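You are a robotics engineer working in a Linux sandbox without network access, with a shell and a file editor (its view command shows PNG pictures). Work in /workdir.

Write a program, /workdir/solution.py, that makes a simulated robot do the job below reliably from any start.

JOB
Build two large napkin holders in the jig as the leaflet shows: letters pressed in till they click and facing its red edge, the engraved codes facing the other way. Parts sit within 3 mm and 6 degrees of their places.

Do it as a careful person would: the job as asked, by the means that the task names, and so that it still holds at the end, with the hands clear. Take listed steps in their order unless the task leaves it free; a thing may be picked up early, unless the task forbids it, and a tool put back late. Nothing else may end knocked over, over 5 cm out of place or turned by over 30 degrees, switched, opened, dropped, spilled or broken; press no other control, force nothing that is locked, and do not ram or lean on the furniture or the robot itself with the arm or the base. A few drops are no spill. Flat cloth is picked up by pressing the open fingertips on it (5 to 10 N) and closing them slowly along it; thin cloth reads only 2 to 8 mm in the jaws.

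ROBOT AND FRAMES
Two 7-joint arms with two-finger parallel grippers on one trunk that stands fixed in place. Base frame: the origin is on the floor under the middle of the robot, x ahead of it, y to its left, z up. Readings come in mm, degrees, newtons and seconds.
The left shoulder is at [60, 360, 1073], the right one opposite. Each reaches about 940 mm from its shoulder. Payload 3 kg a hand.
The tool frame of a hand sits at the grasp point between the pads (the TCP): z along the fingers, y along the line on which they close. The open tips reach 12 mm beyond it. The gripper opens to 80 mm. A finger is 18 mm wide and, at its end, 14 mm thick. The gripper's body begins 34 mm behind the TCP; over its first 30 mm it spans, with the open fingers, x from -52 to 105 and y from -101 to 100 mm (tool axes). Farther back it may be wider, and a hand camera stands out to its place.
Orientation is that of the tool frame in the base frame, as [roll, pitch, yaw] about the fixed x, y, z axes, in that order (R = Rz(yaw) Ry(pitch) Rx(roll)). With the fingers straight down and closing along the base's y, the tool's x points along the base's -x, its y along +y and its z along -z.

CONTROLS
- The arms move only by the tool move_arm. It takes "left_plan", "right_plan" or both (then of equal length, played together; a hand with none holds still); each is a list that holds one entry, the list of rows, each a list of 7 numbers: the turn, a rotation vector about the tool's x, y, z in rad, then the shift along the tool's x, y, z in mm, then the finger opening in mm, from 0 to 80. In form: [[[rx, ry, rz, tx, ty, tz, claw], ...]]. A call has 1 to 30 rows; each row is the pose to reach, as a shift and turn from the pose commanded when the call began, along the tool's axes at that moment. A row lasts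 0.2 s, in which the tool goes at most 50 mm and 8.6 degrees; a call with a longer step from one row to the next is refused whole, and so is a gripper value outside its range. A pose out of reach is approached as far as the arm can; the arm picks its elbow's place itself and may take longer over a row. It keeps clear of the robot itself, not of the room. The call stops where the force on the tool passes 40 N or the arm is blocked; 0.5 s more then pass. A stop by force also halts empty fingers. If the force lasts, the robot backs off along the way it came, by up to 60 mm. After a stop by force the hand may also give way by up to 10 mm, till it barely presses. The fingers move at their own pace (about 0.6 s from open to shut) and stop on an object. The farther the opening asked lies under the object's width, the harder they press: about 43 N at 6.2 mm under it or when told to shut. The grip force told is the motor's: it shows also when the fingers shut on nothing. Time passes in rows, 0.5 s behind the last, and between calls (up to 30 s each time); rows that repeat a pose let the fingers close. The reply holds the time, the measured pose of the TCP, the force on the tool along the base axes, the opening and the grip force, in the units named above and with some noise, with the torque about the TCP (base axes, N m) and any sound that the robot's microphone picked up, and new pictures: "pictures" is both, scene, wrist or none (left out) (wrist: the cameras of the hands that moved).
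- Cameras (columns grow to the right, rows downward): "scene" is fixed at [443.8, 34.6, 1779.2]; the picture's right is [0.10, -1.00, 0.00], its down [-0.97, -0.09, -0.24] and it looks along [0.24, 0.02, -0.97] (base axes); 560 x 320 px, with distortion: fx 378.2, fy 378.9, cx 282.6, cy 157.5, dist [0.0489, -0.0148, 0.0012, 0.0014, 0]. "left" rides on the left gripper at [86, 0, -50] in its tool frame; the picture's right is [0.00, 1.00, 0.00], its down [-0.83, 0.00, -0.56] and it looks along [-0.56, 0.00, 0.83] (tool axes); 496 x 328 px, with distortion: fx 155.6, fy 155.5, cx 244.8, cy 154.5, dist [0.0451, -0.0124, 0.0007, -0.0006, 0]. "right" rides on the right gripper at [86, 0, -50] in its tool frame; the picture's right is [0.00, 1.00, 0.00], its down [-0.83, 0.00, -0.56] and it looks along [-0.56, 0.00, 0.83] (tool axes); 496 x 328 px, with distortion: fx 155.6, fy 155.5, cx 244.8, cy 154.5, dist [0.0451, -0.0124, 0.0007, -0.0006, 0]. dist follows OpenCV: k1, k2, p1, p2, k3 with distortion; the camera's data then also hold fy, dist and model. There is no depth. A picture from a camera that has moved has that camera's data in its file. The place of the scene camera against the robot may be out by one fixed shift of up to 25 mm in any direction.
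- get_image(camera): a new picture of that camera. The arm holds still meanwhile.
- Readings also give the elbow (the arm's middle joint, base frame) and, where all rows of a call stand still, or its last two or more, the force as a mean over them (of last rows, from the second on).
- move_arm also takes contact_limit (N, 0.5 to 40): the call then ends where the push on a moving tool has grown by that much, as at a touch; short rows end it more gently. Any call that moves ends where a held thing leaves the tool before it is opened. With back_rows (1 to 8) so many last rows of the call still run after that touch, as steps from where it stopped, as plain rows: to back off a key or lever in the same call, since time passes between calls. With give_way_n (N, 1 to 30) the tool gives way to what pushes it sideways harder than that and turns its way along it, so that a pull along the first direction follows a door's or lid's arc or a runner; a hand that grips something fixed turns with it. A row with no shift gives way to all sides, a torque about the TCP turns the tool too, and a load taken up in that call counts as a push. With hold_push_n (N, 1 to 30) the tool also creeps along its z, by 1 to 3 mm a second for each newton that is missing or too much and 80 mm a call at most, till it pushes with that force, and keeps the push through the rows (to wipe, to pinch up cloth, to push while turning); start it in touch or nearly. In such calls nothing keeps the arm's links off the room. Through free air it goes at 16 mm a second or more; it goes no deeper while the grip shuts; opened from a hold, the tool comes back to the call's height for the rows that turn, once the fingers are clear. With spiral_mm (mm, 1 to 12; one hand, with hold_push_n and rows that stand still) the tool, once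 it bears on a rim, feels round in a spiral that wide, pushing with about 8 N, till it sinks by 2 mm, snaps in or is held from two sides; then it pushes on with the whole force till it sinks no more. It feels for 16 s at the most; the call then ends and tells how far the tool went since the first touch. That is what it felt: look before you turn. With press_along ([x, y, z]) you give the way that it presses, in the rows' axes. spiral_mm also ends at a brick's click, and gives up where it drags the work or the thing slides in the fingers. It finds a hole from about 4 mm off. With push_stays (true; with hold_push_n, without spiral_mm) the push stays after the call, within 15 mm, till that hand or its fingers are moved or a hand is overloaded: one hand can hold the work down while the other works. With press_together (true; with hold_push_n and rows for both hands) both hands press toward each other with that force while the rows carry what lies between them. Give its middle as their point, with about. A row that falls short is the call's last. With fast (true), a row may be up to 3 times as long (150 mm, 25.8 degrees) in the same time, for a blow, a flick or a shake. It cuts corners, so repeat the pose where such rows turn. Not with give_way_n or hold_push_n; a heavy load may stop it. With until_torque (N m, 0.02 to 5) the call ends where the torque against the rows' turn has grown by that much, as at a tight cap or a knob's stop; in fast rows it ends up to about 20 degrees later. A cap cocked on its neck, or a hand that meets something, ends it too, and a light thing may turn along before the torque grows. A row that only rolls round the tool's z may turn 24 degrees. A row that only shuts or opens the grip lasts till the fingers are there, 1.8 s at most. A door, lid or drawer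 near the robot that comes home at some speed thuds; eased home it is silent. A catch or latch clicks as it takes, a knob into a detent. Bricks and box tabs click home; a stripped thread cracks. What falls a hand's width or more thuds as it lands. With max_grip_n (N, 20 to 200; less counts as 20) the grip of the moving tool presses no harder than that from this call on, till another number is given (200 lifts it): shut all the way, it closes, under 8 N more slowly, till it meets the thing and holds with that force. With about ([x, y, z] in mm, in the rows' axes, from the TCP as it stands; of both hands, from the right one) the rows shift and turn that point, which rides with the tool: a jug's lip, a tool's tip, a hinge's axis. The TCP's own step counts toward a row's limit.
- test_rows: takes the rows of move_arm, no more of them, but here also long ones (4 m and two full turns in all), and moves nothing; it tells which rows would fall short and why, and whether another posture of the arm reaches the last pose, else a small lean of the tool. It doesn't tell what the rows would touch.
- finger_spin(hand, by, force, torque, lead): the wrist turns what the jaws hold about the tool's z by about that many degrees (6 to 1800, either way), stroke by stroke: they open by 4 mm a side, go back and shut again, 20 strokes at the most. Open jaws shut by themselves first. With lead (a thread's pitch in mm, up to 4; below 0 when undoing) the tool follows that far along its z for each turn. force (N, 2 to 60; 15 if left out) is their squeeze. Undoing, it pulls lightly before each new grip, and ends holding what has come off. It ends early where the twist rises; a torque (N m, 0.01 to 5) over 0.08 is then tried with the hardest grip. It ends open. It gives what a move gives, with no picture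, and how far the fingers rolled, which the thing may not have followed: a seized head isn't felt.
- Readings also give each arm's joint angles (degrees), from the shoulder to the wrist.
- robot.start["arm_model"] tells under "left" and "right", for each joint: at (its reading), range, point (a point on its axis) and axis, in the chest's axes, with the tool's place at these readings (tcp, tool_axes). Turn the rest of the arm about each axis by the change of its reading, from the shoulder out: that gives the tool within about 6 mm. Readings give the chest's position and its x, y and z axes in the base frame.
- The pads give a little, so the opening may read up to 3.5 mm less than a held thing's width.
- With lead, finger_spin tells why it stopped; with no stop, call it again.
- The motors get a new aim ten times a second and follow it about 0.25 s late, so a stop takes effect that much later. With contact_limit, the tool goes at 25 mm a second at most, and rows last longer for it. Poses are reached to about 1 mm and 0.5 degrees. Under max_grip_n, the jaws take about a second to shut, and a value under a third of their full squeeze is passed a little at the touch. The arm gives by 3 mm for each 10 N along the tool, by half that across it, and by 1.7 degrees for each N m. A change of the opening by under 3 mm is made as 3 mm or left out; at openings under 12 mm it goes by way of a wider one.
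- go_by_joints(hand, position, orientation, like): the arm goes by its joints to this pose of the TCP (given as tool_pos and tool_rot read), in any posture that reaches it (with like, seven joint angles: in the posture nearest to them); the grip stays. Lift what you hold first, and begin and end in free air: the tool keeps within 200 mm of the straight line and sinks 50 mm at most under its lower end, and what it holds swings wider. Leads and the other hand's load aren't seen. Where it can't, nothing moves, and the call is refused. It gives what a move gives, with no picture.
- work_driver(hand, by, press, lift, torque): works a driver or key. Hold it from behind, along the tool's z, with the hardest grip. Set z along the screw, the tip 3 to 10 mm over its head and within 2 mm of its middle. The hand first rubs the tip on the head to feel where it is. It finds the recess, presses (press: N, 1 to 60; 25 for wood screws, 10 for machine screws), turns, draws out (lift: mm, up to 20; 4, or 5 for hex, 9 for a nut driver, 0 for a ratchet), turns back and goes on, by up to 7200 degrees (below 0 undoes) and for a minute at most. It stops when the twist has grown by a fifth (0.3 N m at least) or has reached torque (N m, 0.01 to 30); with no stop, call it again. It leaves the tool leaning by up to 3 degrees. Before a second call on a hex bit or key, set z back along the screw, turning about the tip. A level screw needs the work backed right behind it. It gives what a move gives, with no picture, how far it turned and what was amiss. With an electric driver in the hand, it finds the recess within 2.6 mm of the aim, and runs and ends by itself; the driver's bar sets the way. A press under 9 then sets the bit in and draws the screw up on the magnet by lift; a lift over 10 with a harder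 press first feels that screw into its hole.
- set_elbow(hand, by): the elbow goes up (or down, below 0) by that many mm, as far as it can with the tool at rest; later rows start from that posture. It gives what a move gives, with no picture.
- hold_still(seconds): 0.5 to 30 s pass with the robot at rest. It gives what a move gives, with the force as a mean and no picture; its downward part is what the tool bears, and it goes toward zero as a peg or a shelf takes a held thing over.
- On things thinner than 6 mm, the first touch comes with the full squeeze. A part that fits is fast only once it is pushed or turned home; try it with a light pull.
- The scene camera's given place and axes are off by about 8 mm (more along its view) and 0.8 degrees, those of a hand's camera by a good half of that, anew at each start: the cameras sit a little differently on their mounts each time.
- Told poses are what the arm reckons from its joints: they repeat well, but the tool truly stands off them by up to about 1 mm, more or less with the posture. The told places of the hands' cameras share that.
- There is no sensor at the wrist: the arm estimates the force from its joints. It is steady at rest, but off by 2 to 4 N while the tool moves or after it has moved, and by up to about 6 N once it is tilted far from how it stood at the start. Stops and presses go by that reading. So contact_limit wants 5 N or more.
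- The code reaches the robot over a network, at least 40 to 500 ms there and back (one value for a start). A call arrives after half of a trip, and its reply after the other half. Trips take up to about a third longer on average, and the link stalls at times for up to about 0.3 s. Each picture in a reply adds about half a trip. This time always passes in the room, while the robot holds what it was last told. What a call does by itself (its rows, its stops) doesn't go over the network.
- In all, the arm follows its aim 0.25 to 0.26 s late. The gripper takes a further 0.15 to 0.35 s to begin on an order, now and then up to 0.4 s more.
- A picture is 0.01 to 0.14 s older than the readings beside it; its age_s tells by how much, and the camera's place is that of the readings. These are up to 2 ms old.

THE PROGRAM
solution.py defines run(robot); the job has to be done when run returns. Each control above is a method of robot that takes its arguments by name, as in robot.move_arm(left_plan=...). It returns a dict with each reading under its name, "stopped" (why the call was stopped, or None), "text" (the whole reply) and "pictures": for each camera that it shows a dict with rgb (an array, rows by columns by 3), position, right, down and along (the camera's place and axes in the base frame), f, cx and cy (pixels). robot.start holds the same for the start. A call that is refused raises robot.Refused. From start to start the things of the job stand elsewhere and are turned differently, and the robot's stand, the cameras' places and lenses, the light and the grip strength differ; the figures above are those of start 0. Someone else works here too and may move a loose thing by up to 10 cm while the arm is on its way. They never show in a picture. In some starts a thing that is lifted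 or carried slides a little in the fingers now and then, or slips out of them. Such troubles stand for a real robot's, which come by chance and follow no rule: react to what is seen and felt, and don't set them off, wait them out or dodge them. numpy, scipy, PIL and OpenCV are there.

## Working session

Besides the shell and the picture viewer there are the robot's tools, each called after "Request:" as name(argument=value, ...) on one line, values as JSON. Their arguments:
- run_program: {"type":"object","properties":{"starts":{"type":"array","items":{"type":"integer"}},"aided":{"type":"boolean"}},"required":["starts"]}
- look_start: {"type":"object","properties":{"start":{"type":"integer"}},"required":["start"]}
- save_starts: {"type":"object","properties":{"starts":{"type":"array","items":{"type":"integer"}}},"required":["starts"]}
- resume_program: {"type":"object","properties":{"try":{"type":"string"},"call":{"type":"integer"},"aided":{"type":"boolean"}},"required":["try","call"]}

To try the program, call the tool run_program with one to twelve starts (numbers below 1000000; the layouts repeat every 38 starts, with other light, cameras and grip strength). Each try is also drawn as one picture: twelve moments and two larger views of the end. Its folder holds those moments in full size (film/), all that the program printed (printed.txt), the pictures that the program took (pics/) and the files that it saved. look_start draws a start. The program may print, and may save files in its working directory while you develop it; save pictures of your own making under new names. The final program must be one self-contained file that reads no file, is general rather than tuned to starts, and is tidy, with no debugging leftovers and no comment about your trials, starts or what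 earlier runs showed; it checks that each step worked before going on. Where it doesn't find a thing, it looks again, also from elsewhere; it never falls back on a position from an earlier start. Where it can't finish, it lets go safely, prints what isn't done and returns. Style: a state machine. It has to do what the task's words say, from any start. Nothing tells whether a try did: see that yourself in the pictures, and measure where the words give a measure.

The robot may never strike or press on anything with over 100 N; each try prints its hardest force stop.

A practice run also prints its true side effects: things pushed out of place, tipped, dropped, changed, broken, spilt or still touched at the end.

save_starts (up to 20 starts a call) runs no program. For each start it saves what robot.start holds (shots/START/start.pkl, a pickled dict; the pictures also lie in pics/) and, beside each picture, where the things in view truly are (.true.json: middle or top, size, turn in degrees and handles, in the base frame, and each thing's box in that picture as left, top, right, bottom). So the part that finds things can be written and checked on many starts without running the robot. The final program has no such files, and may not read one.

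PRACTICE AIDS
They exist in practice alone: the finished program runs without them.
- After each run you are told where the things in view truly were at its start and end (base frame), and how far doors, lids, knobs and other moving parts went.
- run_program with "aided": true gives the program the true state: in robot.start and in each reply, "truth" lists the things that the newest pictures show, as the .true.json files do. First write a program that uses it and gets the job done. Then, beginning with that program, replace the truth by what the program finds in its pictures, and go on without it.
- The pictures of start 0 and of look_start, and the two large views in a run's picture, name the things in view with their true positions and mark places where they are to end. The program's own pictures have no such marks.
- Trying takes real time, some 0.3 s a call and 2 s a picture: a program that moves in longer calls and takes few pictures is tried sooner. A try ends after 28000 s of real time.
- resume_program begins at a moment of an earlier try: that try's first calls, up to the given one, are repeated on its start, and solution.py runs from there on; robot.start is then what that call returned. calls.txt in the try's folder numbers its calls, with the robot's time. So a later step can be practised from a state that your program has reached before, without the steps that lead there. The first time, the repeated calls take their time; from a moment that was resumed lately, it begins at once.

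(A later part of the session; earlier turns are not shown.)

```bash
cd /workdir; cat src/2_vision.py
```

```text
# ---------------------------------------------------------------- vision

BARS = [cv2.line(np.zeros((17, 17), np.uint8), (8 - a, 8 - b), (8 + a, 8 + b), 1) for a, b in (
    (8, 0), (8, 3), (6, 6), (3, 8), (0, 8), (-3, 8), (-6, 6), (-8, 3))]


def camera_pose(picture):
    pose = shift(*picture['position'])
    pose[:3, :3] = Rotation.from_matrix(np.array([picture['right'], picture['down'], picture['along']], float).T).as_matrix()
    return pose


class View:
    """A picture with its camera's told pose, which `mount` corrects in the camera's own axes."""

    def __init__(self, picture, told, mount=np.eye(4), tool=None, opening=80.0):
        self.told, self.mount, self.tool = told, mount, tool
        self.focal = np.array([picture['f'], picture.get('fy', picture['f'])])
        self.centre = np.array([picture['cx'], picture['cy']])
        self.dist = picture.get('dist', np.zeros(5))
        self.rgb = np.asarray(picture['rgb'], np.float32) / 255
        red, green, blue = np.moveaxis(self.rgb, 2, 0)
        self.light = (red + green) / 2
        self.wood = np.minimum(red, green) - 0.8 * blue
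        self.red = red - np.maximum(green, blue)
        self.free = np.zeros(red.shape, np.uint8)
        self.free[2:-2, 2:-2] = 1
        if tool is not None:
            self._mask_hand(opening)

    def _mask_hand(self, opening):
        def block(*sections):
            points = [(a * x, side * (opening / 2 + y), z) for x, ys, z in sections for y in ys for a in (-1, 1)]
            cv2.fillPoly(self.free, [cv2.convexHull(np.round(self.project(apply(self.tool, points))).astype(np.int32))], 0)

        for side in (-1, 1):
            block((9.5, (0, 14.5), 12), (9.5, (0, 14.5), -9))
            block((9.5, (7, 14.5), -9), (12, (12, 31), -36))
        self.free[int(self.project(apply(self.tool, (34, 0, -34)))[1]):] = 0

    @property
    def pose(self):
        return self.told @ self.mount

    def project(self, points, pose=None):
        """Pixels of points in the base frame; those out of sight land far outside the picture."""
        pose = self.pose if pose is None else pose
        q = (points - pose[:3, 3]) @ pose[:3, :3]
        depth = np.maximum(q[..., 2], 1.0)
        x, y = q[..., 0] / depth, q[..., 1] / depth
        k1, k2, p1, p2 = self.dist[:4]
        r = np.minimum(x * x + y * y, 4.0)
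        radial = 1 + k1 * r + k2 * r * r
        pixels = np.stack([x * radial + 2 * p1 * x * y + p2 * (r + 2 * x * x),
                           y * radial + p1 * (r + 2 * y * y) + 2 * p2 * x * y], -1) * self.focal + self.centre
        return np.where(((q[..., 2] > 1) & (r < 4))[..., None], pixels, -1e3)

    def sees(self, pixels):
        return map_coordinates(self.free, [pixels[..., 1], pixels[..., 0]], order=0) > 0

    def flatten(self, channel, plane, half, scale):
        """A channel as it lies on a plane, v upward, and where it is seen."""
        n = np.round(np.array(half) * scale).astype(int)
        u, v = np.meshgrid(np.arange(-n[0], n[0] + 1) / scale, np.arange(n[1], -n[1] - 1, -1) / scale)
        pixels = self.project(apply(plane, np.dstack([u, v, 0 * u]))).astype(np.float32)
        return cv2.remap(channel, pixels, None, cv2.INTER_LINEAR), cv2.remap(self.free, pixels, None, cv2.INTER_NEAREST) > 0

    def search(self, shape, plane, reach, angles=(0,), scale=1.0):
        """Matches of a shape on a plane, within reach of its origin: (score, pose), best first."""
        image, seen = self.flatten(getattr(self, shape.channel), plane, [reach + np.hypot(*shape.half) + shape.margin + 2] * 2, scale)
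        seen = seen.astype(np.float32)
        image = image * seen
        middle = np.array(image.shape) // 2
        n = int(reach * scale)
        window = np.s_[middle[0] - n:middle[0] + n + 1, middle[1] - n:middle[1] + n + 1]
        scores = []
        for angle in angles:
            face, mask = shape.template(scale, angle)
            face = cv2.GaussianBlur(face, (0, 0), 0.7) * mask
            count, t, tt, i, ii, it = (cv2.filter2D(a, -1, b)[window].astype(float) for a, b in (
                (seen, mask), (seen, face), (seen, face * face), (image, mask), (image * image, mask), (image, face)))
            count = np.maximum(count, 1)
            spread = np.maximum(tt - t * t / count, 0.02 * count) * (np.maximum(ii - i * i / count, 0) + 0.01 ** 2 * count)
            scores.append((it - t * i / count) / np.sqrt(spread) * np.minimum(1, count / mask.sum() / 0.8))
        best, which = np.max(scores, 0), np.argmax(scores, 0)
        matches = []
        for _ in range(4):
            row, column = np.unravel_index(best.argmax(), best.shape)
            matches.append((best[row, column], plane @ shift((column - n) / scale, (n - row) / scale) @ turn('z', angles[which[row, column]])))
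            cv2.circle(best, (int(column), int(row)), int(shape.half.min() * scale), -1.0, -1)
        return matches

    def edges(self, shape, pose, reach, chosen):
        """Where the outline's points are seen: (points, pixels, normals, weights) and how many were sought."""
        points = shape.points[chosen]
        pixels = self.project(apply(pose, points))
        along = self.project(apply(pose, points + 0.5 * shape.tangents[chosen])) - pixels
        along /= np.linalg.norm(along, axis=1, keepdims=True) + 1e-9
        normals = np.c_[along[:, 1], -along[:, 0]]
        offsets = np.arange(-reach - 1.5, reach + 1.51, 0.25)
        rays = pixels[:, None] + offsets[None, :, None] * normals[:, None]
        visible = self.sees(pixels) & self.sees(pixels - 2 * normals) & self.sees(pixels + normals)
        if shape.bright_walls:
            visible &= np.cross(shape.tangents[chosen], apply(inv(pose), self.pose[:3, 3]) - points)[:, 2] < 5
        image = getattr(self, shape.channel)
        profile = np.mean([map_coordinates(image, np.moveaxis((rays + d * along[:, None])[..., ::-1], 2, 0), order=1, mode='nearest')
                           for d in (-0.7, 0, 0.7)], 0)
        fall = -4 * gaussian_filter1d(profile, 2.2, axis=1, order=1, mode='nearest')
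        peak = 6 + (fall * np.exp(-0.5 * (offsets / (1.2 * reach)) ** 2))[:, 6:-6].argmax(1)
        rows = np.arange(len(points))
        for _ in range(2):
            peak += np.sign(fall[rows, peak + 1] - fall[rows, peak - 1]).astype(int) * (
                np.maximum(fall[rows, peak + 1], fall[rows, peak - 1]) > fall[rows, peak])
        a, b, c = (fall[rows, peak + k] for k in (-1, 0, 1))
        offset = offsets[peak] + 0.125 * (c - a) / np.maximum(2 * b - a - c, 1e-6)
        strong = np.percentile(b[visible], 75) if visible.any() else 1.0
        found = visible & (b >= np.maximum(a, c)) & (b > max(0.012, 0.25 * strong))
        seen = pixels + offset[:, None] * normals
        return (points[found], seen[found], normals[found], np.minimum(b[found] / strong, 1)), visible.sum()

    def spots(self, points, pose, reach):
        """Where dark holes are seen, in the form of `edges`, as two marks each."""
        found, seen = [], []
        for point, pixel in zip(points, self.project(apply(pose, points))):
            radius = 1.6 * self.focal[0] / np.linalg.norm(apply(pose, point) - self.pose[:3, 3])
            n = int(reach + radius + 5)
            if not self.sees(pixel + np.array(box(0, 0, 2 * radius + 5, 2 * radius + 5))).all():
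                continue
            corner = np.round(pixel) - n
            patch = cv2.getRectSubPix(self.light, (2 * n + 1, 2 * n + 1), tuple(np.round(pixel)))
            dark = 1 - patch / np.maximum(cv2.morphologyEx(cv2.GaussianBlur(patch, (0, 0), 0.7), cv2.MORPH_CLOSE, np.ones((int(radius + 3) * 2 + 1,) * 2)), 0.02)
            grid = np.dstack(np.meshgrid(np.arange(2 * n + 1), np.arange(2 * n + 1)))
            smooth = cv2.GaussianBlur(dark, (0, 0), 0.5 * radius)
            at = grid.reshape(-1, 2)[(smooth * (np.linalg.norm(grid - n, axis=2) <= reach + 1)).argmax()]
            depth = dark[at[1], at[0]]
            if depth < 0.2:
                continue
            for _ in range(3):
                weight = np.clip(dark - 0.4 * depth, 0, None) * (np.linalg.norm(grid - at, axis=2) < radius + 2)
                at = (weight[..., None] * grid).sum((0, 1)) / weight.sum()
            found += [point] * 2
            seen += [corner + at] * 2
        return (np.reshape(found, (-1, 3)), np.reshape(seen, (-1, 2)), np.tile(np.eye(2), (len(found) // 2, 1)), np.full(len(found), 6.0))

    def match_holes(self, holes, guess, reach, spread):
        """The pose near the guess at which a pattern of holes falls on dark dots."""
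        scale, half = 2.0, np.abs(holes[:, :2]).max(0) + reach + 8
        image, seen = self.flatten(self.light, guess, half, scale)
        around = cv2.morphologyEx(cv2.GaussianBlur(image, (0, 0), 1.0), cv2.MORPH_CLOSE, np.ones((17, 17)))
        dark = cv2.GaussianBlur(1 - image / np.maximum(around, 0.02), (0, 0), 1.6)
        dark -= np.max([cv2.morphologyEx(dark, cv2.MORPH_OPEN, bar) for bar in BARS], 0)
        dark *= cv2.erode(seen.astype(np.uint8), np.ones((9, 9)))
        rows, columns = np.nonzero((dark == cv2.dilate(dark, np.ones((9, 9)))) & (dark > 0.08))
        if len(rows) < 3:
            return guess
        dots = np.c_[columns - image.shape[1] // 2, image.shape[0] // 2 - rows, 0 * rows] / scale
        worth = np.minimum(dark[rows, columns] / 0.25, 1)

        def merit(pose):
            return (worth * np.exp(-(cdist(apply(pose, holes), dots) / 3) ** 2)).max(1).sum()

        turned = [turn('z', angle) for angle in np.arange(-12, 13, 3)]
        tries = [shift(*(dot - hole)) @ pose for pose in turned for hole in apply(pose, holes) for dot in dots
                 if np.linalg.norm(dot - hole) <= reach]
        if not tries:
            return guess
        distances = cdist(apply(max(tries, key=merit), holes), dots)
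        paired = distances.min(1) < 5
        pixels = self.project(apply(guess, dots[distances.argmin(1)[paired]]))
        x = np.zeros(6)
        for tolerance in (50.0, 2.0):
            x = solve(lambda x: (pixels - self.project(apply(guess @ from_vector(x), holes[paired]))).ravel(), np.ones(pixels.size), x, spread, tolerance)
        return guess @ from_vector(x)

    def rear_edge(self, pose, span, v):
        """How far out along w the rear edge of a dark top wall is seen from where the pose puts it."""
        w = np.arange(-6, 8, 0.1)
        points = [[(u, v, x - THICKNESS) for x in w] for u in np.linspace(*span, 9)]
        pixels = self.project(apply(pose, points))
        profile = np.median(map_coordinates(self.light, [pixels[..., 1], pixels[..., 0]], order=1), 0)
        fall = -gaussian_filter1d(np.sqrt(profile), 3, order=1, mode='nearest')
        dark_after = np.array([profile[k + 8:k + 35].mean() for k in range(len(w) - 35)])
        return w[np.argmax(fall[:-35] / (dark_after + 0.02))]

    def misses(self, marks, pose, camera=None):
        points, pixels, normals, _ = marks
        return ((pixels - self.project(apply(pose, points), camera)) * normals).sum(1)


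def solve(misses, weights, start, spread, scale):
    """Robust least squares. `spread` is how far each unknown may be expected to lie from zero."""
    x, spread = np.array(start, float), np.asarray(spread, float)
    for _ in range(4):
        r = misses(x)
        slopes = np.array([(misses(x + step) - r) * 100 for step in np.eye(len(x)) / 100]).T
        w = weights / (1 + (r / scale) ** 2) ** 2 / 0.3 ** 2
        x -= np.linalg.solve(slopes.T @ (w[:, None] * slopes) + np.diag(spread ** -2), slopes.T @ (w * r) + x / spread ** 2)
    return x


FLAT = (0.02, 0.02, 10, 10, 10, 0.02)           # spreads: turns about and shifts along u, v, w
LYING = (0.15, 0.15, 10, 10, 10, 0.5)
FREE = (3, 3, 10, 10, 10, 4)


class Fit:
    """The pose of a shape from its edges and holes in views, and the share of them that agree."""

    def __init__(self, shape, views, guess, spread=LYING, reach=4.0, where=None, holes=None):
        chosen = np.ones(len(shape.points), bool) if where is None else where(shape.points, shape.tangents)
        holes = shape.holes if holes is None else holes
        x = np.zeros(7)
        for r in [r for r in (10.0, 6.0, 4.0, 2.5) if r <= reach] + [1.5, 1.5]:
            pose = guess @ from_vector(x)
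            edges, sought = zip(*(view.edges(shape, pose, r, chosen) for view in views))
            spots = [view.spots(holes if r <= 4 else holes[:0], pose, r) for view in views]
            self.marks = [tuple(np.concatenate(pair) for pair in zip(e, s)) for e, s in zip(edges, spots)]
            is_edge = np.concatenate([np.r_[np.ones(len(e[0])), np.zeros(len(s[0]))] for e, s in zip(edges, spots)])

            def misses(x):
                pose = guess @ from_vector(x)
                return np.concatenate([view.misses(m, pose) for view, m in zip(views, self.marks)]) - x[6] * is_edge

            x = solve(misses, np.concatenate([m[3] for m in self.marks]), x, (*spread, 0.15), 0.5 * r)
        self.pose, self.bloom = guess @ from_vector(x), x[6]
        good = np.abs(misses(x)) < 0.7
        self.share = (good * is_edge).sum() / max(sum(sought), 0.3 * chosen.sum() * len(views), 1)
        self.holes = int((good * (1 - is_edge)).sum()) // 2
        self.scatter = np.median(np.abs(misses(x))) if len(good) else np.inf


def fit_drilled(view, guess, reach=15.0, spread=FREE):
    return Fit(DRILLED, [view], view.match_holes(DRILLED.holes, guess, reach, spread), spread, 2.5)


def calibrate(sightings, height=None):
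    """The mount that makes views agree, the things' poses and the scatter in pixels that is left.

    `sightings` holds (shape, view, fit) of things that lie flat and still, at that height if it is
    known. Each view may also be a little off by itself, as the arm's told poses are.
    """
    poses = {shape: at_height(levelled(fit.pose), height or fit.pose[2, 3]) for shape, _, fit in sightings}
    views = list(dict.fromkeys(view for _, view, _ in sightings))

    def misses(x):
        mount, *errors = [from_vector(vector) for vector in x[1:].reshape(-1, 6)]
        things = {shape: pose @ error for (shape, pose), error in zip(poses.items(), errors)}
        cameras = {view: view.told @ error @ mount for view, error in zip(views, errors[len(poses):])}
        return np.concatenate([view.misses(fit.marks[0], things[shape], cameras[view]) for shape, view, fit in sightings]) - x[0]

    spread = (0.5,) + (0.4, 0.4, 0.4, 4, 4, 4) + (0.1, 0.1, 10, 10, 10, 0.1 if height else 10) * len(poses) + (0.07, 0.07, 0.07, 0.35, 0.35, 0.35) * len(views)
    x = np.zeros(len(spread))
    for scale in (20.0, 0.7):
        x = solve(misses, 0.2 * np.concatenate([fit.marks[0][3] for *_, fit in sightings]), x, spread, scale)
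    mount, *errors = [from_vector(vector) for vector in x[1:].reshape(-1, 6)]
    return mount, {shape: pose @ error for (shape, pose), error in zip(poses.items(), errors)}, np.median(np.abs(misses(x)))
```

```bash
cd /workdir; cat src/3_arm.py
```

```text
# ---------------------------------------------------------------- the arms

class Failed(Exception):
    """A step did not work."""


AHEAD = turn('z', -90)          # a frame in which v points away from the robot
TRAVEL_HEIGHT = 905.0
LONGEST_STRETCH = 715.0
WRIST_DOWN = (20, 15, 0, 120, 0, 55, -120)          # postures, as joint angles
WRIST_AHEAD = (30, 10, -5, 135, -135, 40, -20)
WRIST_INWARD = (15, 0, 0, 135, 65, 35, 75)
WOBBLE = [shift(*(2.0 * (1 - k / 17) * np.array([np.cos(2.1 * k), np.sin(2.1 * k), (-1) ** k]))) for k in range(18)]


def by_corner(pose, side):
    """The tool's pose that puts a corner of the fingertips, toward the camera (1) or away from it (-1), at `pose`."""
    return pose @ shift(-9 * side, 0, -12)


def line(start, end, step=45.0, angle=8.0):
    """Evenly spaced poses after `start`, up to `end`."""
    distance, degrees = gap(start, end)
    count = max(1, int(np.ceil(max(distance / step, degrees / angle))))
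    vector = to_vector(inv(start) @ end)
    return [start @ from_vector(vector * k / count) for k in range(1, count + 1)]


class Arm:
    """One arm. `aim` is the pose last commanded and `pose` the one last measured."""

    def __init__(self, robot, side):
        self.robot, self.side = robot, side
        self.sign = 1 if side == 'left' else -1
        self.shoulder = np.add(robot.start['chest position'], robot.start['arm_model'][side]['point'][0])
        self.mount = np.eye(4)
        self.claw, self.clicks, self.posture = 80.0, 0, None
        self.staging = (560, self.sign * 220, 1010)
        self.read(robot.start)
        self.aim = self.pose
        self.camera = inv(self.pose) @ camera_pose(robot.start['pictures'][side])

    def read(self, reply):
        self.pose = shift(*reply[f'{self.side}_tool_pos']) @ turn('xyz', reply[f'{self.side}_tool_rot'])
        self.force = np.array(reply[f'{self.side}_ft_force'])
        self.opening = reply[f'{self.side}_gripper_width']
        self.joints = np.array(reply[f'{self.side}_joint angles'])
        self.stopped, self.pictures = reply['stopped'], reply.get('pictures')
        self.clicks += 'snap' in reply['text']

    def hand(self, yaw=0.0, tilt=0.0, lean=0.0):
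        """An orientation in a frame with w up. At zero the fingers point down and close along u,
        with the camera toward v. Yaw turns the camera outward, lean tips the fingers inward and
        tilt tips them toward v."""
        return turn('zyx', (self.sign * yaw, -self.sign * lean, tilt)) @ turn('xz', (180, 90))

    def pinch(self, u, v, depth, tilt):
        """The tool's pose on a face: closing along u, its lowest edge at (u, v) and that deep."""
        return by_corner(shift(u, v, -depth) @ self.hand(0, tilt), 1 if tilt < 0 else -1)

    def attitude(self, pose):
        """How far the fingers are swung from straight down, as a rotation vector, and the yaw."""
        axis = np.cross((0, 0, -1), pose[:3, 2])
        swing = axis / (np.linalg.norm(axis) + 1e-12) * np.degrees(np.arccos(np.clip(-pose[2, 2], -1, 1)))
        yaw = self.sign * heading(inv(from_vector(np.r_[swing, 0, 0, 0])) @ pose)
        return np.r_[swing, (yaw + 55) % 360 - 55]

    def stretch(self, pose):
        """The distance from the shoulder to the wrist at this pose."""
        to_wrist = apply(inv(pose), self.shoulder) + (0, 0, 207)
        return np.hypot(to_wrist[2], np.hypot(*to_wrist[:2]) - 88)

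    def least_tilt(self, pose_at, start=0.0, limit=LONGEST_STRETCH - 10):
        """The smallest tilt from `start` on at which the arm reaches `pose_at(tilt)`."""
        for tilt in np.arange(start, 70, 0.5):
            if self.stretch(pose_at(tilt)) <= limit:
                return tilt
        raise Failed(f'the {self.side} arm cannot reach that far')

    def play(self, poses, claw=None, **options):
        """Goes through the poses, with one opening or one for each. False if something stopped the arm."""
        claws = np.broadcast_to(self.claw if claw is None else claw, len(poses))
        for k in range(0, len(poses), 20):
            part = poses[k:k + 20]
            vectors = [to_vector(inv(self.aim) @ pose) for pose in part]
            rows = [[float(x) for x in (*np.radians(v[:3]), *v[3:], c)] for v, c in zip(vectors, claws[k:])]
            self.claw = rows[-1][-1]
            self.read(self.robot.move_arm(**{f'{self.side}_plan': [rows]}, **options))
            if self.stopped:
                self.aim = self.pose
                return False
            self.aim = part[-1]
        return True

    def move(self, *targets, step=45.0, angle=8.0):
        """Goes through free air, and checks that it got there."""
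        for _ in range(2):
            poses = [p for a, b in zip((self.aim,) + targets, targets) for p in line(a, b, step, angle)]
            if not self.play(poses + poses[-1:]):
                break
            distance, degrees = gap(self.aim, self.pose)
            if distance < 6 and degrees < 2:
                return
            note('off', to_vector(inv(self.aim) @ self.pose))
            self.aim, targets = self.pose, targets[-1:]
        raise Failed(f'the {self.side} arm did not get to its pose ({self.stopped or "out of reach"})')

    def sweep(self, target):
        """Goes straight to the target and turns the way round that the wrist allows."""
        a, b = (np.r_[self.attitude(pose), pose[:3, 3]] for pose in (self.aim, target))
        count = int(max(np.linalg.norm((b - a)[:3]) + abs(b[3] - a[3]), np.linalg.norm((b - a)[4:]) / 5.5) / 8) + 1
        steps = [a + (b - a) * k / count for k in range(1, count)]
        self.move(*[from_vector(np.r_[x[:3], x[4:]]) @ AHEAD @ self.hand(x[3]) for x in steps], target)

    def repose(self, place, orientation, posture):
        """Goes to a place in free air, and there by the joints to that orientation and posture."""
        angles = Rotation.from_matrix(orientation[:3, :3]).as_euler('xyz', degrees=True).tolist()
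        for x, outward, z in ((0, 0, 0), (-20, 30, 20), (20, -30, 30), (0, 60, 50)):
            point = np.add(place, (x, self.sign * outward, z))
            self.move(placed(self.aim, point))
            try:
                self.read(self.robot.go_by_joints(hand=self.side, position=point.tolist(), orientation=angles, like=list(posture)))
            except self.robot.Refused as e:
                note('refused', point, e)
                continue
            self.aim = self.pose if self.stopped else placed(orientation, point)
            self.posture = None if self.stopped else posture
            if self.stopped:
                raise Failed(f'the {self.side} arm was stopped ({self.stopped})')
            return
        raise Failed(f'the {self.side} wrist found no way to turn over')

    def turn_up(self, place):
        """Turns the wrist over, so that the fingers can point ahead."""
        if self.posture != WRIST_AHEAD:
            self.repose(place, AHEAD @ self.hand(0, 70), WRIST_AHEAD)

    def turn_down(self, place, yaw=0.0):
        if self.posture == WRIST_AHEAD:
            self.move(shift(*place) @ AHEAD @ self.hand(0, 70))
        self.repose(place, AHEAD @ self.hand(yaw), WRIST_DOWN)

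    def rise(self, height):
        if self.aim[2, 3] < height - 1:
            self.move(at_height(self.aim, height))

    def travel(self, target, height=TRAVEL_HEIGHT):
        """Goes up, across and down."""
        self.rise(height)
        self.sweep(at_height(target, max(height, target[2, 3])))
        if target[2, 3] < height:
            self.move(target)

    def park(self):
        self.rise(960)
        self.turn_down(self.staging, 45)
        self.travel(shift(430, self.sign * 370, 1000) @ AHEAD @ self.hand(45))

    def lean(self, target, step=1.5):
        """Goes toward a target that lies a little inside something. Gives the pose at which it rests."""
        self.play(line(self.aim, target, step, 2.0) + [target] * 2)
        return self.pose

    def settle(self, target, tolerance=0.35):
        """Comes to rest at the target in fading wobbles, which free the joints of their friction.
        What is left of the error is the arm's sag, and goes into `aim`."""
        errors = []
        for k in range(6):
            self.move(*[target @ wobble for wobble in WOBBLE])
            error = self.pose[:3, 3] - target[:3, 3]
            errors.append(error.round(1))
            if gap(self.pose, target)[1] > 0.7:
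                self.aim = self.pose
            elif (np.abs(error) < tolerance).all():
                break
            else:
                self.aim = shift(*error / (k + 1)) @ self.aim
        if k > 2: note('settle', *errors)

    def grip(self, opening, force=200):
        """Opens or shuts the fingers and gives the opening that they came to."""
        self.play([self.aim] * 3, opening, max_grip_n=force)
        return self.opening

    def expect(self, width, what):
        """Checks that the fingers hold something of that width."""
        if not width - 3.5 < self.opening < width + 2:
            raise Failed(f'the {self.side} hand does not hold the {what}')

    def over(self, place, distance=130.0, yaw=0.0, tilt=20.0, lean=0.0):
        """A pose from which the camera sees the place beside the fingers."""
        def pose_at(t):
            return place @ self.hand(yaw, t, lean) @ shift(0.33 * distance - 86, 0, 50 - 0.95 * distance)

        return pose_at(self.least_tilt(pose_at, tilt, LONGEST_STRETCH - 20))

    def look(self):
        """Comes to rest and takes a picture."""
        self.play([self.aim], pictures='wrist')
        return View(self.pictures[self.side], self.pose @ self.camera, self.mount, self.pose, self.opening)
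```

```bash
cd /workdir; cat src/4_job.py
```

```text
# ---------------------------------------------------------------- the job

UPRIGHT = turn('x', 90)         # a plate that stands with its face toward the red edge
TRAY_TOP = 12.3                 # the faces of the characters on their rails, in the jig's frame


@dataclass(frozen=True)
class Character:
    """`tray` is its place as (outward, v) in the jig's frame, `seat` its place on the plate and
    `holes` numbers its two holes, the upper one first. `pinch` is the grip for Arm.pinch and
    `width` its width. `top` is the stretch of u over which its top is level.

    There is no room for a finger between two characters. So one that goes in `beside` the one
    before it is pinched just under its face, hung in its holes, with its top and its right side
    ahead by the angles `askew`, and then pressed home with a fingertip."""
    name: str
    shape: Shape
    tray: tuple
    seat: tuple
    holes: tuple
    pinch: tuple
    width: float
    top: tuple
    askew: tuple
    beside: bool

    @property
    def digit(self):
        return self.pinch[3] < 0

    @property
    def pin(self):
        """The frame of the upper pin's middle."""
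        return shift(*DRILLED.holes[self.holes[0], :2] - self.seat, -THICKNESS - PIN_LENGTH / 2)


CHARACTERS = (
    Character('left 8', DIGIT_8, (105, -197.5), (-23.12, -20.84), (4, 5), (0, 8.8, 4.6, -28), 19.25, (-3, 3), (0.5, 0), False),
    Character('5', DIGIT_5, (157, -197.5), (-0.73, -20.9), (6, 7), (-0.5, 12.6, 1.9, -24), 18.8, (-5, 6), (1.5, 3.5), True),
    Character('right 8', DIGIT_8, (53, -197.5), (21.9, -20.84), (8, 9), (0, 7.7, 3.3, -28), 19.25, (-1, 4), (1, 3), True),
    Character('K', LETTER_K, (141, -129.5), (-20.32, 24.74), (0, 1), (-3.95, -6.4, 4.5, 9), 26.7, (6, 15), (1, 0), False),
    Character('N', LETTER_N, (69, -129.5), (19.27, 24.47), (2, 3), (0, -2, 2.4, 5), 38.55, (-14, -5), (1.5, 1.5), True),
)

CALIBRATION_VIEWS = [(105, 200, 0, 20), (150, 110, 0, 20), (55, 110, 0, 20), (105, 120, 0, -5), (105, 130, 0, 45),
                     (105, 120, 45, 10), (105, 120, 90, 0, -15), (105, 120, 90, 0, 15), (105, 120, 135, 0),
                     (135, 110, 180, -10), (75, 110, 180, -10)]
SEARCH = sorted(((a, b) for a in range(-2, 3) for b in range(-2, 3) if abs(a * b) < 4), key=lambda p: p[0] ** 2 + 1.1 * p[1] ** 2)


def above_foot(points, _):
    return points[:, 1] > SHOULDER + 4


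def between_pads(held):
    """The nearest pose in the hand at which a plate lies flat between the pads."""
    normal = np.array([0, np.sign(held[1, 2]), 0])
    pose = shift(*held[:3, 3]) @ from_vector(np.r_[np.degrees(np.cross(held[:3, 2], normal)), 0, 0, 0]) @ shift(*-held[:3, 3]) @ held
    pose[1, 3] = normal[1] * THICKNESS / 2
    return pose


def survey(arm):
    arm.travel(shift(560, 60 * arm.sign, 1000) @ AHEAD @ arm.hand(0, 25))
    view = arm.look()
    pose = view.search(RED_EDGE, shift(730, 0, 748) @ AHEAD, 200, (-6, -3, 0, 3, 6), 0.5)[0][1]
    return Fit(RED_EDGE, [view], pose, FLAT).pose @ shift(0, 46.4)


class Kit:
    """The parts and the pocket on one side, with the arm on that side and the other as its helper."""

    def __init__(self, arm, helper, jig):
        self.arm, self.helper, self.jig = arm, helper, jig
        self.out = -arm.sign
        self.pocket = self.place(POCKET_U, 0, 0)
        self.other = self.foot = self.plate = self.backstop = None
        self.pressed = []

    def place(self, outward, v, w):
        return self.jig @ shift(self.out * outward, v, w)

    def slot(self, v):
        """The pose of a plate in the foot's slots at v, taking the face toward the red edge."""
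        return levelled(self.foot) @ shift(0, v - THICKNESS / 2, -SHOULDER) @ UPRIGHT

    # ------------------------------------------------------------ measuring

    def calibrate(self):
        arm = self.arm
        letters = {c.shape: self.place(*c.tray, TRAY_TOP) for c in CHARACTERS[3:]}
        sightings = []
        for outward, distance, *angles in CALIBRATION_VIEWS:
            arm.travel(arm.over(self.place(outward, -129.5, TRAY_TOP), distance, *angles), 0 if sightings else TRAVEL_HEIGHT)
            view = arm.look()
            for shape, place in letters.items():
                fit = Fit(shape, [view], view.search(shape, place, 20)[0][1], (0.7, 0.7, 10, 10, 10, 5))
                if fit.share > 0.6:
                    sightings.append((shape, view, fit))
        arm.mount, poses, scatter = calibrate(sightings)
        note('mount', to_vector(arm.mount), scatter, len(sightings))
        arm.grip(0)
        arm.travel(raised(poses[LETTER_N], 20) @ arm.pinch(0, 0, 0, 3), 0)
        height = self.touch(poses[LETTER_N], 0, 3)[2, 3]
        arm.grip(80)
        arm.mount, poses, scatter = calibrate(sightings, height)
        note('mount', to_vector(arm.mount), scatter, len(sightings))

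    def touch(self, place, v, tilt):
        """The pose of a level face, at the height at which the shut fingertips feel it."""
        arm = self.arm
        tips = arm.pinch(0, v, 0, tilt)
        arm.move(raised(place, 3) @ tips)
        height = (arm.lean(raised(place, -2.5) @ tips, 1) @ inv(tips))[2, 3]
        note('touch', height - place[2, 3], arm.force)
        arm.move(raised(place, 8) @ tips)
        return at_height(place, height)

    def measure_pocket(self):
        arm = self.arm
        views = []
        for distance, *angles in ((150, 0, 30), (130, 90, 10, -10)):
            arm.travel(arm.over(self.pocket @ shift(0, -10), distance, *angles), 860)
            views.append(arm.look())
        top = views[0].search(FENCES, raised(self.pocket, FENCE_HEIGHT), 15, (-2, 0, 2))[0][1]
        fit = Fit(FENCES, views, top, LYING[:5] + (3,))
        self.pocket = raised(levelled(fit.pose), -FENCE_HEIGHT)
        self.jig = self.pocket @ shift(-self.out * POCKET_U)
        note('pocket', desc(self.pocket), fit.share)

    def find(self, shape, place, distance=150.0, height=TRAVEL_HEIGHT, spread=LYING, **angles):
        arm = self.arm
        arm.travel(arm.over(place, distance, **angles), height)
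        view = arm.look()
        score, pose = view.search(shape, place, 25, (-10, -5, 0, 5, 10))[0]
        fit = Fit(shape, [view], pose, spread)
        note('find', desc(inv(place) @ fit.pose), score, fit.share, fit.holes)
        if fit.share < 0.45:
            raise Failed('not found')
        return fit.pose

    # ------------------------------------------------------------ the foot

    def lay_foot(self):
        arm = self.arm
        foot = levelled(self.find(FOOT, self.place(315, -200.5, 14.6), 170, yaw=180, tilt=0))
        arm.grip(0)
        start, end = (by_corner(foot @ shift(0, v, -6) @ arm.hand(180, 10), 1) for v in (34, 22))
        arm.travel(start, 0)
        arm.move(end, step=3)
        arm.move(raised(start, 25))
        arm.grip(80)
        foot = levelled(self.find(FOOT, foot @ shift(0, -8), 170, 0, yaw=180, tilt=0))
        arm.travel(by_corner(foot @ shift(self.out * 10, -7, -6) @ arm.hand(90, 3, 20), 1))
        arm.grip(0)
        arm.expect(FOOT_WIDTH, 'foot')
        held = inv(arm.pose) @ foot @ shift(0, -7)
        arm.move(shift(-15, 0, 30) @ arm.aim)
        held = self.foot_in_hand(held)

        def pose_at(tilt, u=0.0, v=0.0, w=0.0):
            return self.pocket @ shift(u, v - FOOT_WIDTH / 2, w) @ turn('x', tilt) @ shift(0, FOOT_WIDTH / 2, FOOT_THICKNESS) @ inv(held)

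        tilt = arm.least_tilt(lambda t: pose_at(t, 0, 2), 1)
        behind = 2.5 if tilt > 7 else 0.0
        arm.travel(pose_at(tilt, 0, behind, 25))
        held = self.foot_in_hand(held)
        for u, v in 1.2 * np.array([(0, 0), (1, 0), (-1, 0), (0, 1), (0, -1), (1, 1), (-1, -1), (1, -1), (-1, 1)]):
            arm.settle(pose_at(tilt, u, v + behind, 9), 0.5)
            height = (arm.lean(pose_at(tilt, u, v + behind, -2)) - pose_at(tilt))[2, 3]
            note('down', tilt, u, v, desc(inv(self.pocket) @ arm.pose @ inv(pose_at(tilt)) @ self.pocket), arm.force)
            if height < (4.4 if behind else 2.5):
                break
        else:
            raise Failed('the foot did not go between the fences')
        arm.lean(pose_at(tilt, u, v + behind, height))
        if behind:
            arm.lean(pose_at(tilt, u, -2, height), 1)
            note('fence', desc(inv(self.pocket) @ arm.pose @ inv(pose_at(tilt)) @ self.pocket), arm.force)
            arm.lean(shift(*(arm.pose - arm.aim)[:3, 3]) @ arm.aim)
            note('fence', desc(inv(self.pocket) @ arm.pose @ inv(pose_at(tilt)) @ self.pocket), arm.force)
        arm.grip(64)
        arm.move(raised(arm.aim, 30))
        arm.grip(80)
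        self.foot = self.find(FOOT, raised(self.pocket, FOOT_THICKNESS), 140, 0, FREE, tilt=25)
        arm.park()

    def foot_in_hand(self, held):
        arm = self.arm
        fit = Fit(FOOT, [arm.look()], arm.pose @ held, FREE, 10)
        note('held', desc(inv(arm.pose @ held) @ fit.pose), fit.share)
        arm.expect(FOOT_WIDTH, 'foot')
        return inv(arm.pose) @ fit.pose

    # ------------------------------------------------------------ the plates

    def stand_drilled(self):
        """The helper lifts the drilled plate on its side by a tab and hands it to this kit's arm."""
        arm, giver, other = self.arm, self.helper, self.other
        plate = levelled(other.find(DRILLED, other.place(315, 22.5, 51.3), 140, tilt=25))

        def pose_at(tilt, clear=-0.8):
            return by_corner(plate @ shift(other.out * SLOT_U, SHOULDER - clear, -9) @ giver.hand(0, tilt), 1)

        tilt = giver.least_tilt(pose_at)
        giver.grip(38)
        giver.travel(pose_at(tilt, 7), 880)
        giver.settle(pose_at(tilt, 4), 0.6)
        giver.lean(pose_at(tilt))
        giver.grip(0)
        giver.expect(27, 'drilled plate')
        held = inv(giver.pose) @ plate
        giver.move(raised(giver.aim, 20))
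        held = self.drilled_in_hand(giver, giver, held)
        giver.rise(940)
        giver.turn_up(giver.staging)
        giver.move(shift(600, 0, 940) @ AHEAD @ UPRIGHT @ inv(held))
        held = self.drilled_in_hand(giver, giver, held)
        plate = giver.pose @ held
        grasp = plate @ shift(self.out * 48, PLATE_TOP - 12, -THICKNESS / 2) @ inv(UPRIGHT) @ arm.hand(90, 0, 35)
        arm.grip(30)
        arm.travel(grasp @ shift(0, 0, -50))
        arm.move(grasp)
        arm.grip(0)
        arm.expect(THICKNESS, 'drilled plate')
        giver.grip(40)
        giver.move(giver.aim @ shift(0, 0, -70))
        held = between_pads(self.drilled_in_hand(arm, giver, inv(arm.pose) @ plate))
        giver.travel(shift(480, giver.sign * 250, 980) @ AHEAD @ giver.hand(0, 70))
        arm.travel(self.hover(held, -SLOT_V, 80), 1010)
        view = self.watch()
        foot = Fit(FOOT, [view], view.search(FOOT, self.foot, 8)[0][1], (0.4, 0.4, 1, 5, 5, 3))
        arm.move(self.hover(held, -SLOT_V, 16))
        plate = fit_drilled(giver.look(), arm.pose @ held)
        note('plate', desc(inv(arm.pose @ held) @ plate.pose), plate.share, plate.holes, 'foot', desc(inv(self.foot) @ foot.pose), foot.share)
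        error = to_vector(inv(arm.pose @ held) @ shift(*(self.foot - foot.pose)[:3, 3]) @ plate.pose)
        self.insert(held @ from_vector(error * (0, 0, 1, 1, 1, 0)), -SLOT_V)
        view = giver.look()
        plate = fit_drilled(view, self.slot(-SLOT_V))
        note('standing', desc(inv(self.slot(-SLOT_V)) @ shift(*(self.foot - foot.pose)[:3, 3]) @ plate.pose), plate.share, plate.holes)
        self.plate = self.slot(-SLOT_V)
        giver.move(shift(-60) @ giver.aim)
        giver.park()
        arm.park()

    def drilled_in_hand(self, holder, viewer, held):
        fit = fit_drilled(viewer.look(), holder.pose @ held)
        note('held', desc(inv(holder.pose @ held) @ fit.pose), fit.share, fit.holes)
        return inv(holder.pose) @ fit.pose

    def watch(self):
        """The helper's view of the foot from the front."""
        helper = self.helper
        pose = helper.over(self.foot @ shift(-self.out * 20, -25, 37), 200, 0, 60, 15)
        helper.turn_up(helper.staging)
        helper.travel(shift(-50) @ pose)
        helper.move(pose)
        return helper.look()

    def hover(self, held, v, height, across=0.0, behind=0.0, tilt=None):
        """The arm's pose with the held plate that high over the slots at v, its top tipped toward
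        the robot as far as the arm's reach asks for."""
        def pose_at(t):
            tabs = shift(0, TAB_END, -THICKNESS / 2)
            return self.slot(v) @ shift(across, height, -behind) @ tabs @ turn('x', t) @ inv(tabs) @ inv(held)

        return pose_at(self.arm.least_tilt(pose_at, 0, LONGEST_STRETCH - 3) if tilt is None else tilt)

    def insert(self, held, v):
        """Tries the held plate's tabs on the slots at v till they go in, and lets go of it."""
        arm = self.arm
        for across, behind in (1.6, 1.3) * np.array(SEARCH):
            seat = self.hover(held, v, 0, across, behind)
            arm.move(raised(seat, 15))
            arm.settle(raised(seat, 13), 0.5)
            height = (arm.lean(raised(seat, 3.5), 2.5) - seat)[2, 3]
            if height < 5.5:
                height = (arm.lean(raised(seat, -3), 2.5) - seat)[2, 3]
            note('insert', across, behind, desc(inv(self.slot(v)) @ arm.pose @ held), arm.force)
            if height < 3:
                break
        else:
            raise Failed('the tabs did not find their slots')
        arm.lean(raised(seat, height))
        arm.grip(14)
        upright = self.hover(held, v, height, across, behind, 0)
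        arm.move(shift(*upright[:3, 3]) @ self.tilted(upright), step=3)
        arm.move(arm.aim @ shift(0, 0, -50))

    def tilted(self, pose):
        """The orientation nearest to that of the pose in which the arm reaches its place."""
        def pose_at(tilt):
            return shift(*pose[:3, 3]) @ turn('y', -tilt) @ shift(*-pose[:3, 3]) @ pose

        return shift(*-pose[:3, 3]) @ pose_at(self.arm.least_tilt(pose_at, 0, LONGEST_STRETCH - 3))

    def stand_engraved(self):
        """Takes the engraved plate from its rack, turns its code away and sets it in the rear slots."""
        arm = self.arm
        plate = self.place(315, -110.5 - THICKNESS / 2, 56) @ UPRIGHT
        views = []
        for outward, tilt in ((25, 40), (-25, 30)):
            arm.travel(arm.over(plate @ inv(UPRIGHT) @ shift(self.out * outward, 0, 10), 180, 0, tilt), 0 if views else TRAVEL_HEIGHT)
            views.append(arm.look())
        fit = Fit(ENGRAVED, views, plate, FREE, 10)
        note('engraved', desc(inv(plate) @ fit.pose), fit.share)
        plate = fit.pose @ shift(0, 0, -THICKNESS) @ turn('y', 180)
        in_hand = shift(self.out * 48, PLATE_TOP - 8, -THICKNESS / 2) @ inv(UPRIGHT) @ arm.hand(90, 0, 35)
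        arm.grip(30)
        arm.travel(plate @ in_hand @ shift(0, 0, -40), 930)
        arm.settle(plate @ in_hand, 0.5)
        arm.grip(0)
        arm.expect(THICKNESS, 'engraved plate')
        held = inv(in_hand)
        note('gripped', desc(inv(plate) @ arm.pose @ held))
        arm.move(raised(arm.aim, 30), step=10)
        arm.travel(shift(600, arm.sign * 260, 965) @ AHEAD @ UPRIGHT @ inv(held), 1010)
        arm.travel(self.hover(held, SLOT_V, 45), 990)
        arm.look()
        view = self.watch()
        front = Fit(DRILLED, [view], self.plate, (1.5, 0.3, 1, 3, 3, 3), 6, above_foot, DRILLED.holes[:0])
        rear = Fit(ENGRAVED, [view], arm.pose @ held, (0.3, 0.3, 5, 5, 5, 1), 10, lambda points, _: points[:, 1] > -10)
        note('front', desc(inv(self.plate) @ front.pose), front.share, 'rear', desc(inv(arm.pose @ held) @ rear.pose), rear.share)
        base = self.plate @ shift(0, SHOULDER, -THICKNESS / 2) @ inv(UPRIGHT)
        self.foot = levelled(base) @ shift(0, SLOT_V)
        error = to_vector(inv(arm.pose @ held) @ rear.pose) - to_vector(inv(self.plate) @ front.pose)
        self.insert(held @ from_vector(error * (0, 0, 1, 1, 1, 0)), SLOT_V)
        view = self.helper.look()
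        front = Fit(DRILLED, [view], self.plate, (1.5, 0.3, 1, 3, 3, 3), 6, above_foot, DRILLED.holes[:0])
        rear = Fit(ENGRAVED, [view], self.slot(SLOT_V), (1.5, 0.3, 5, 5, 5, 1), 10, lambda points, _: points[:, 1] > 25)
        note('front', desc(inv(self.plate) @ front.pose), front.share, 'rear', desc(inv(self.slot(SLOT_V)) @ rear.pose), rear.share)
        self.helper.move(shift(-60) @ self.helper.aim)
        self.helper.park()
        arm.park()
```

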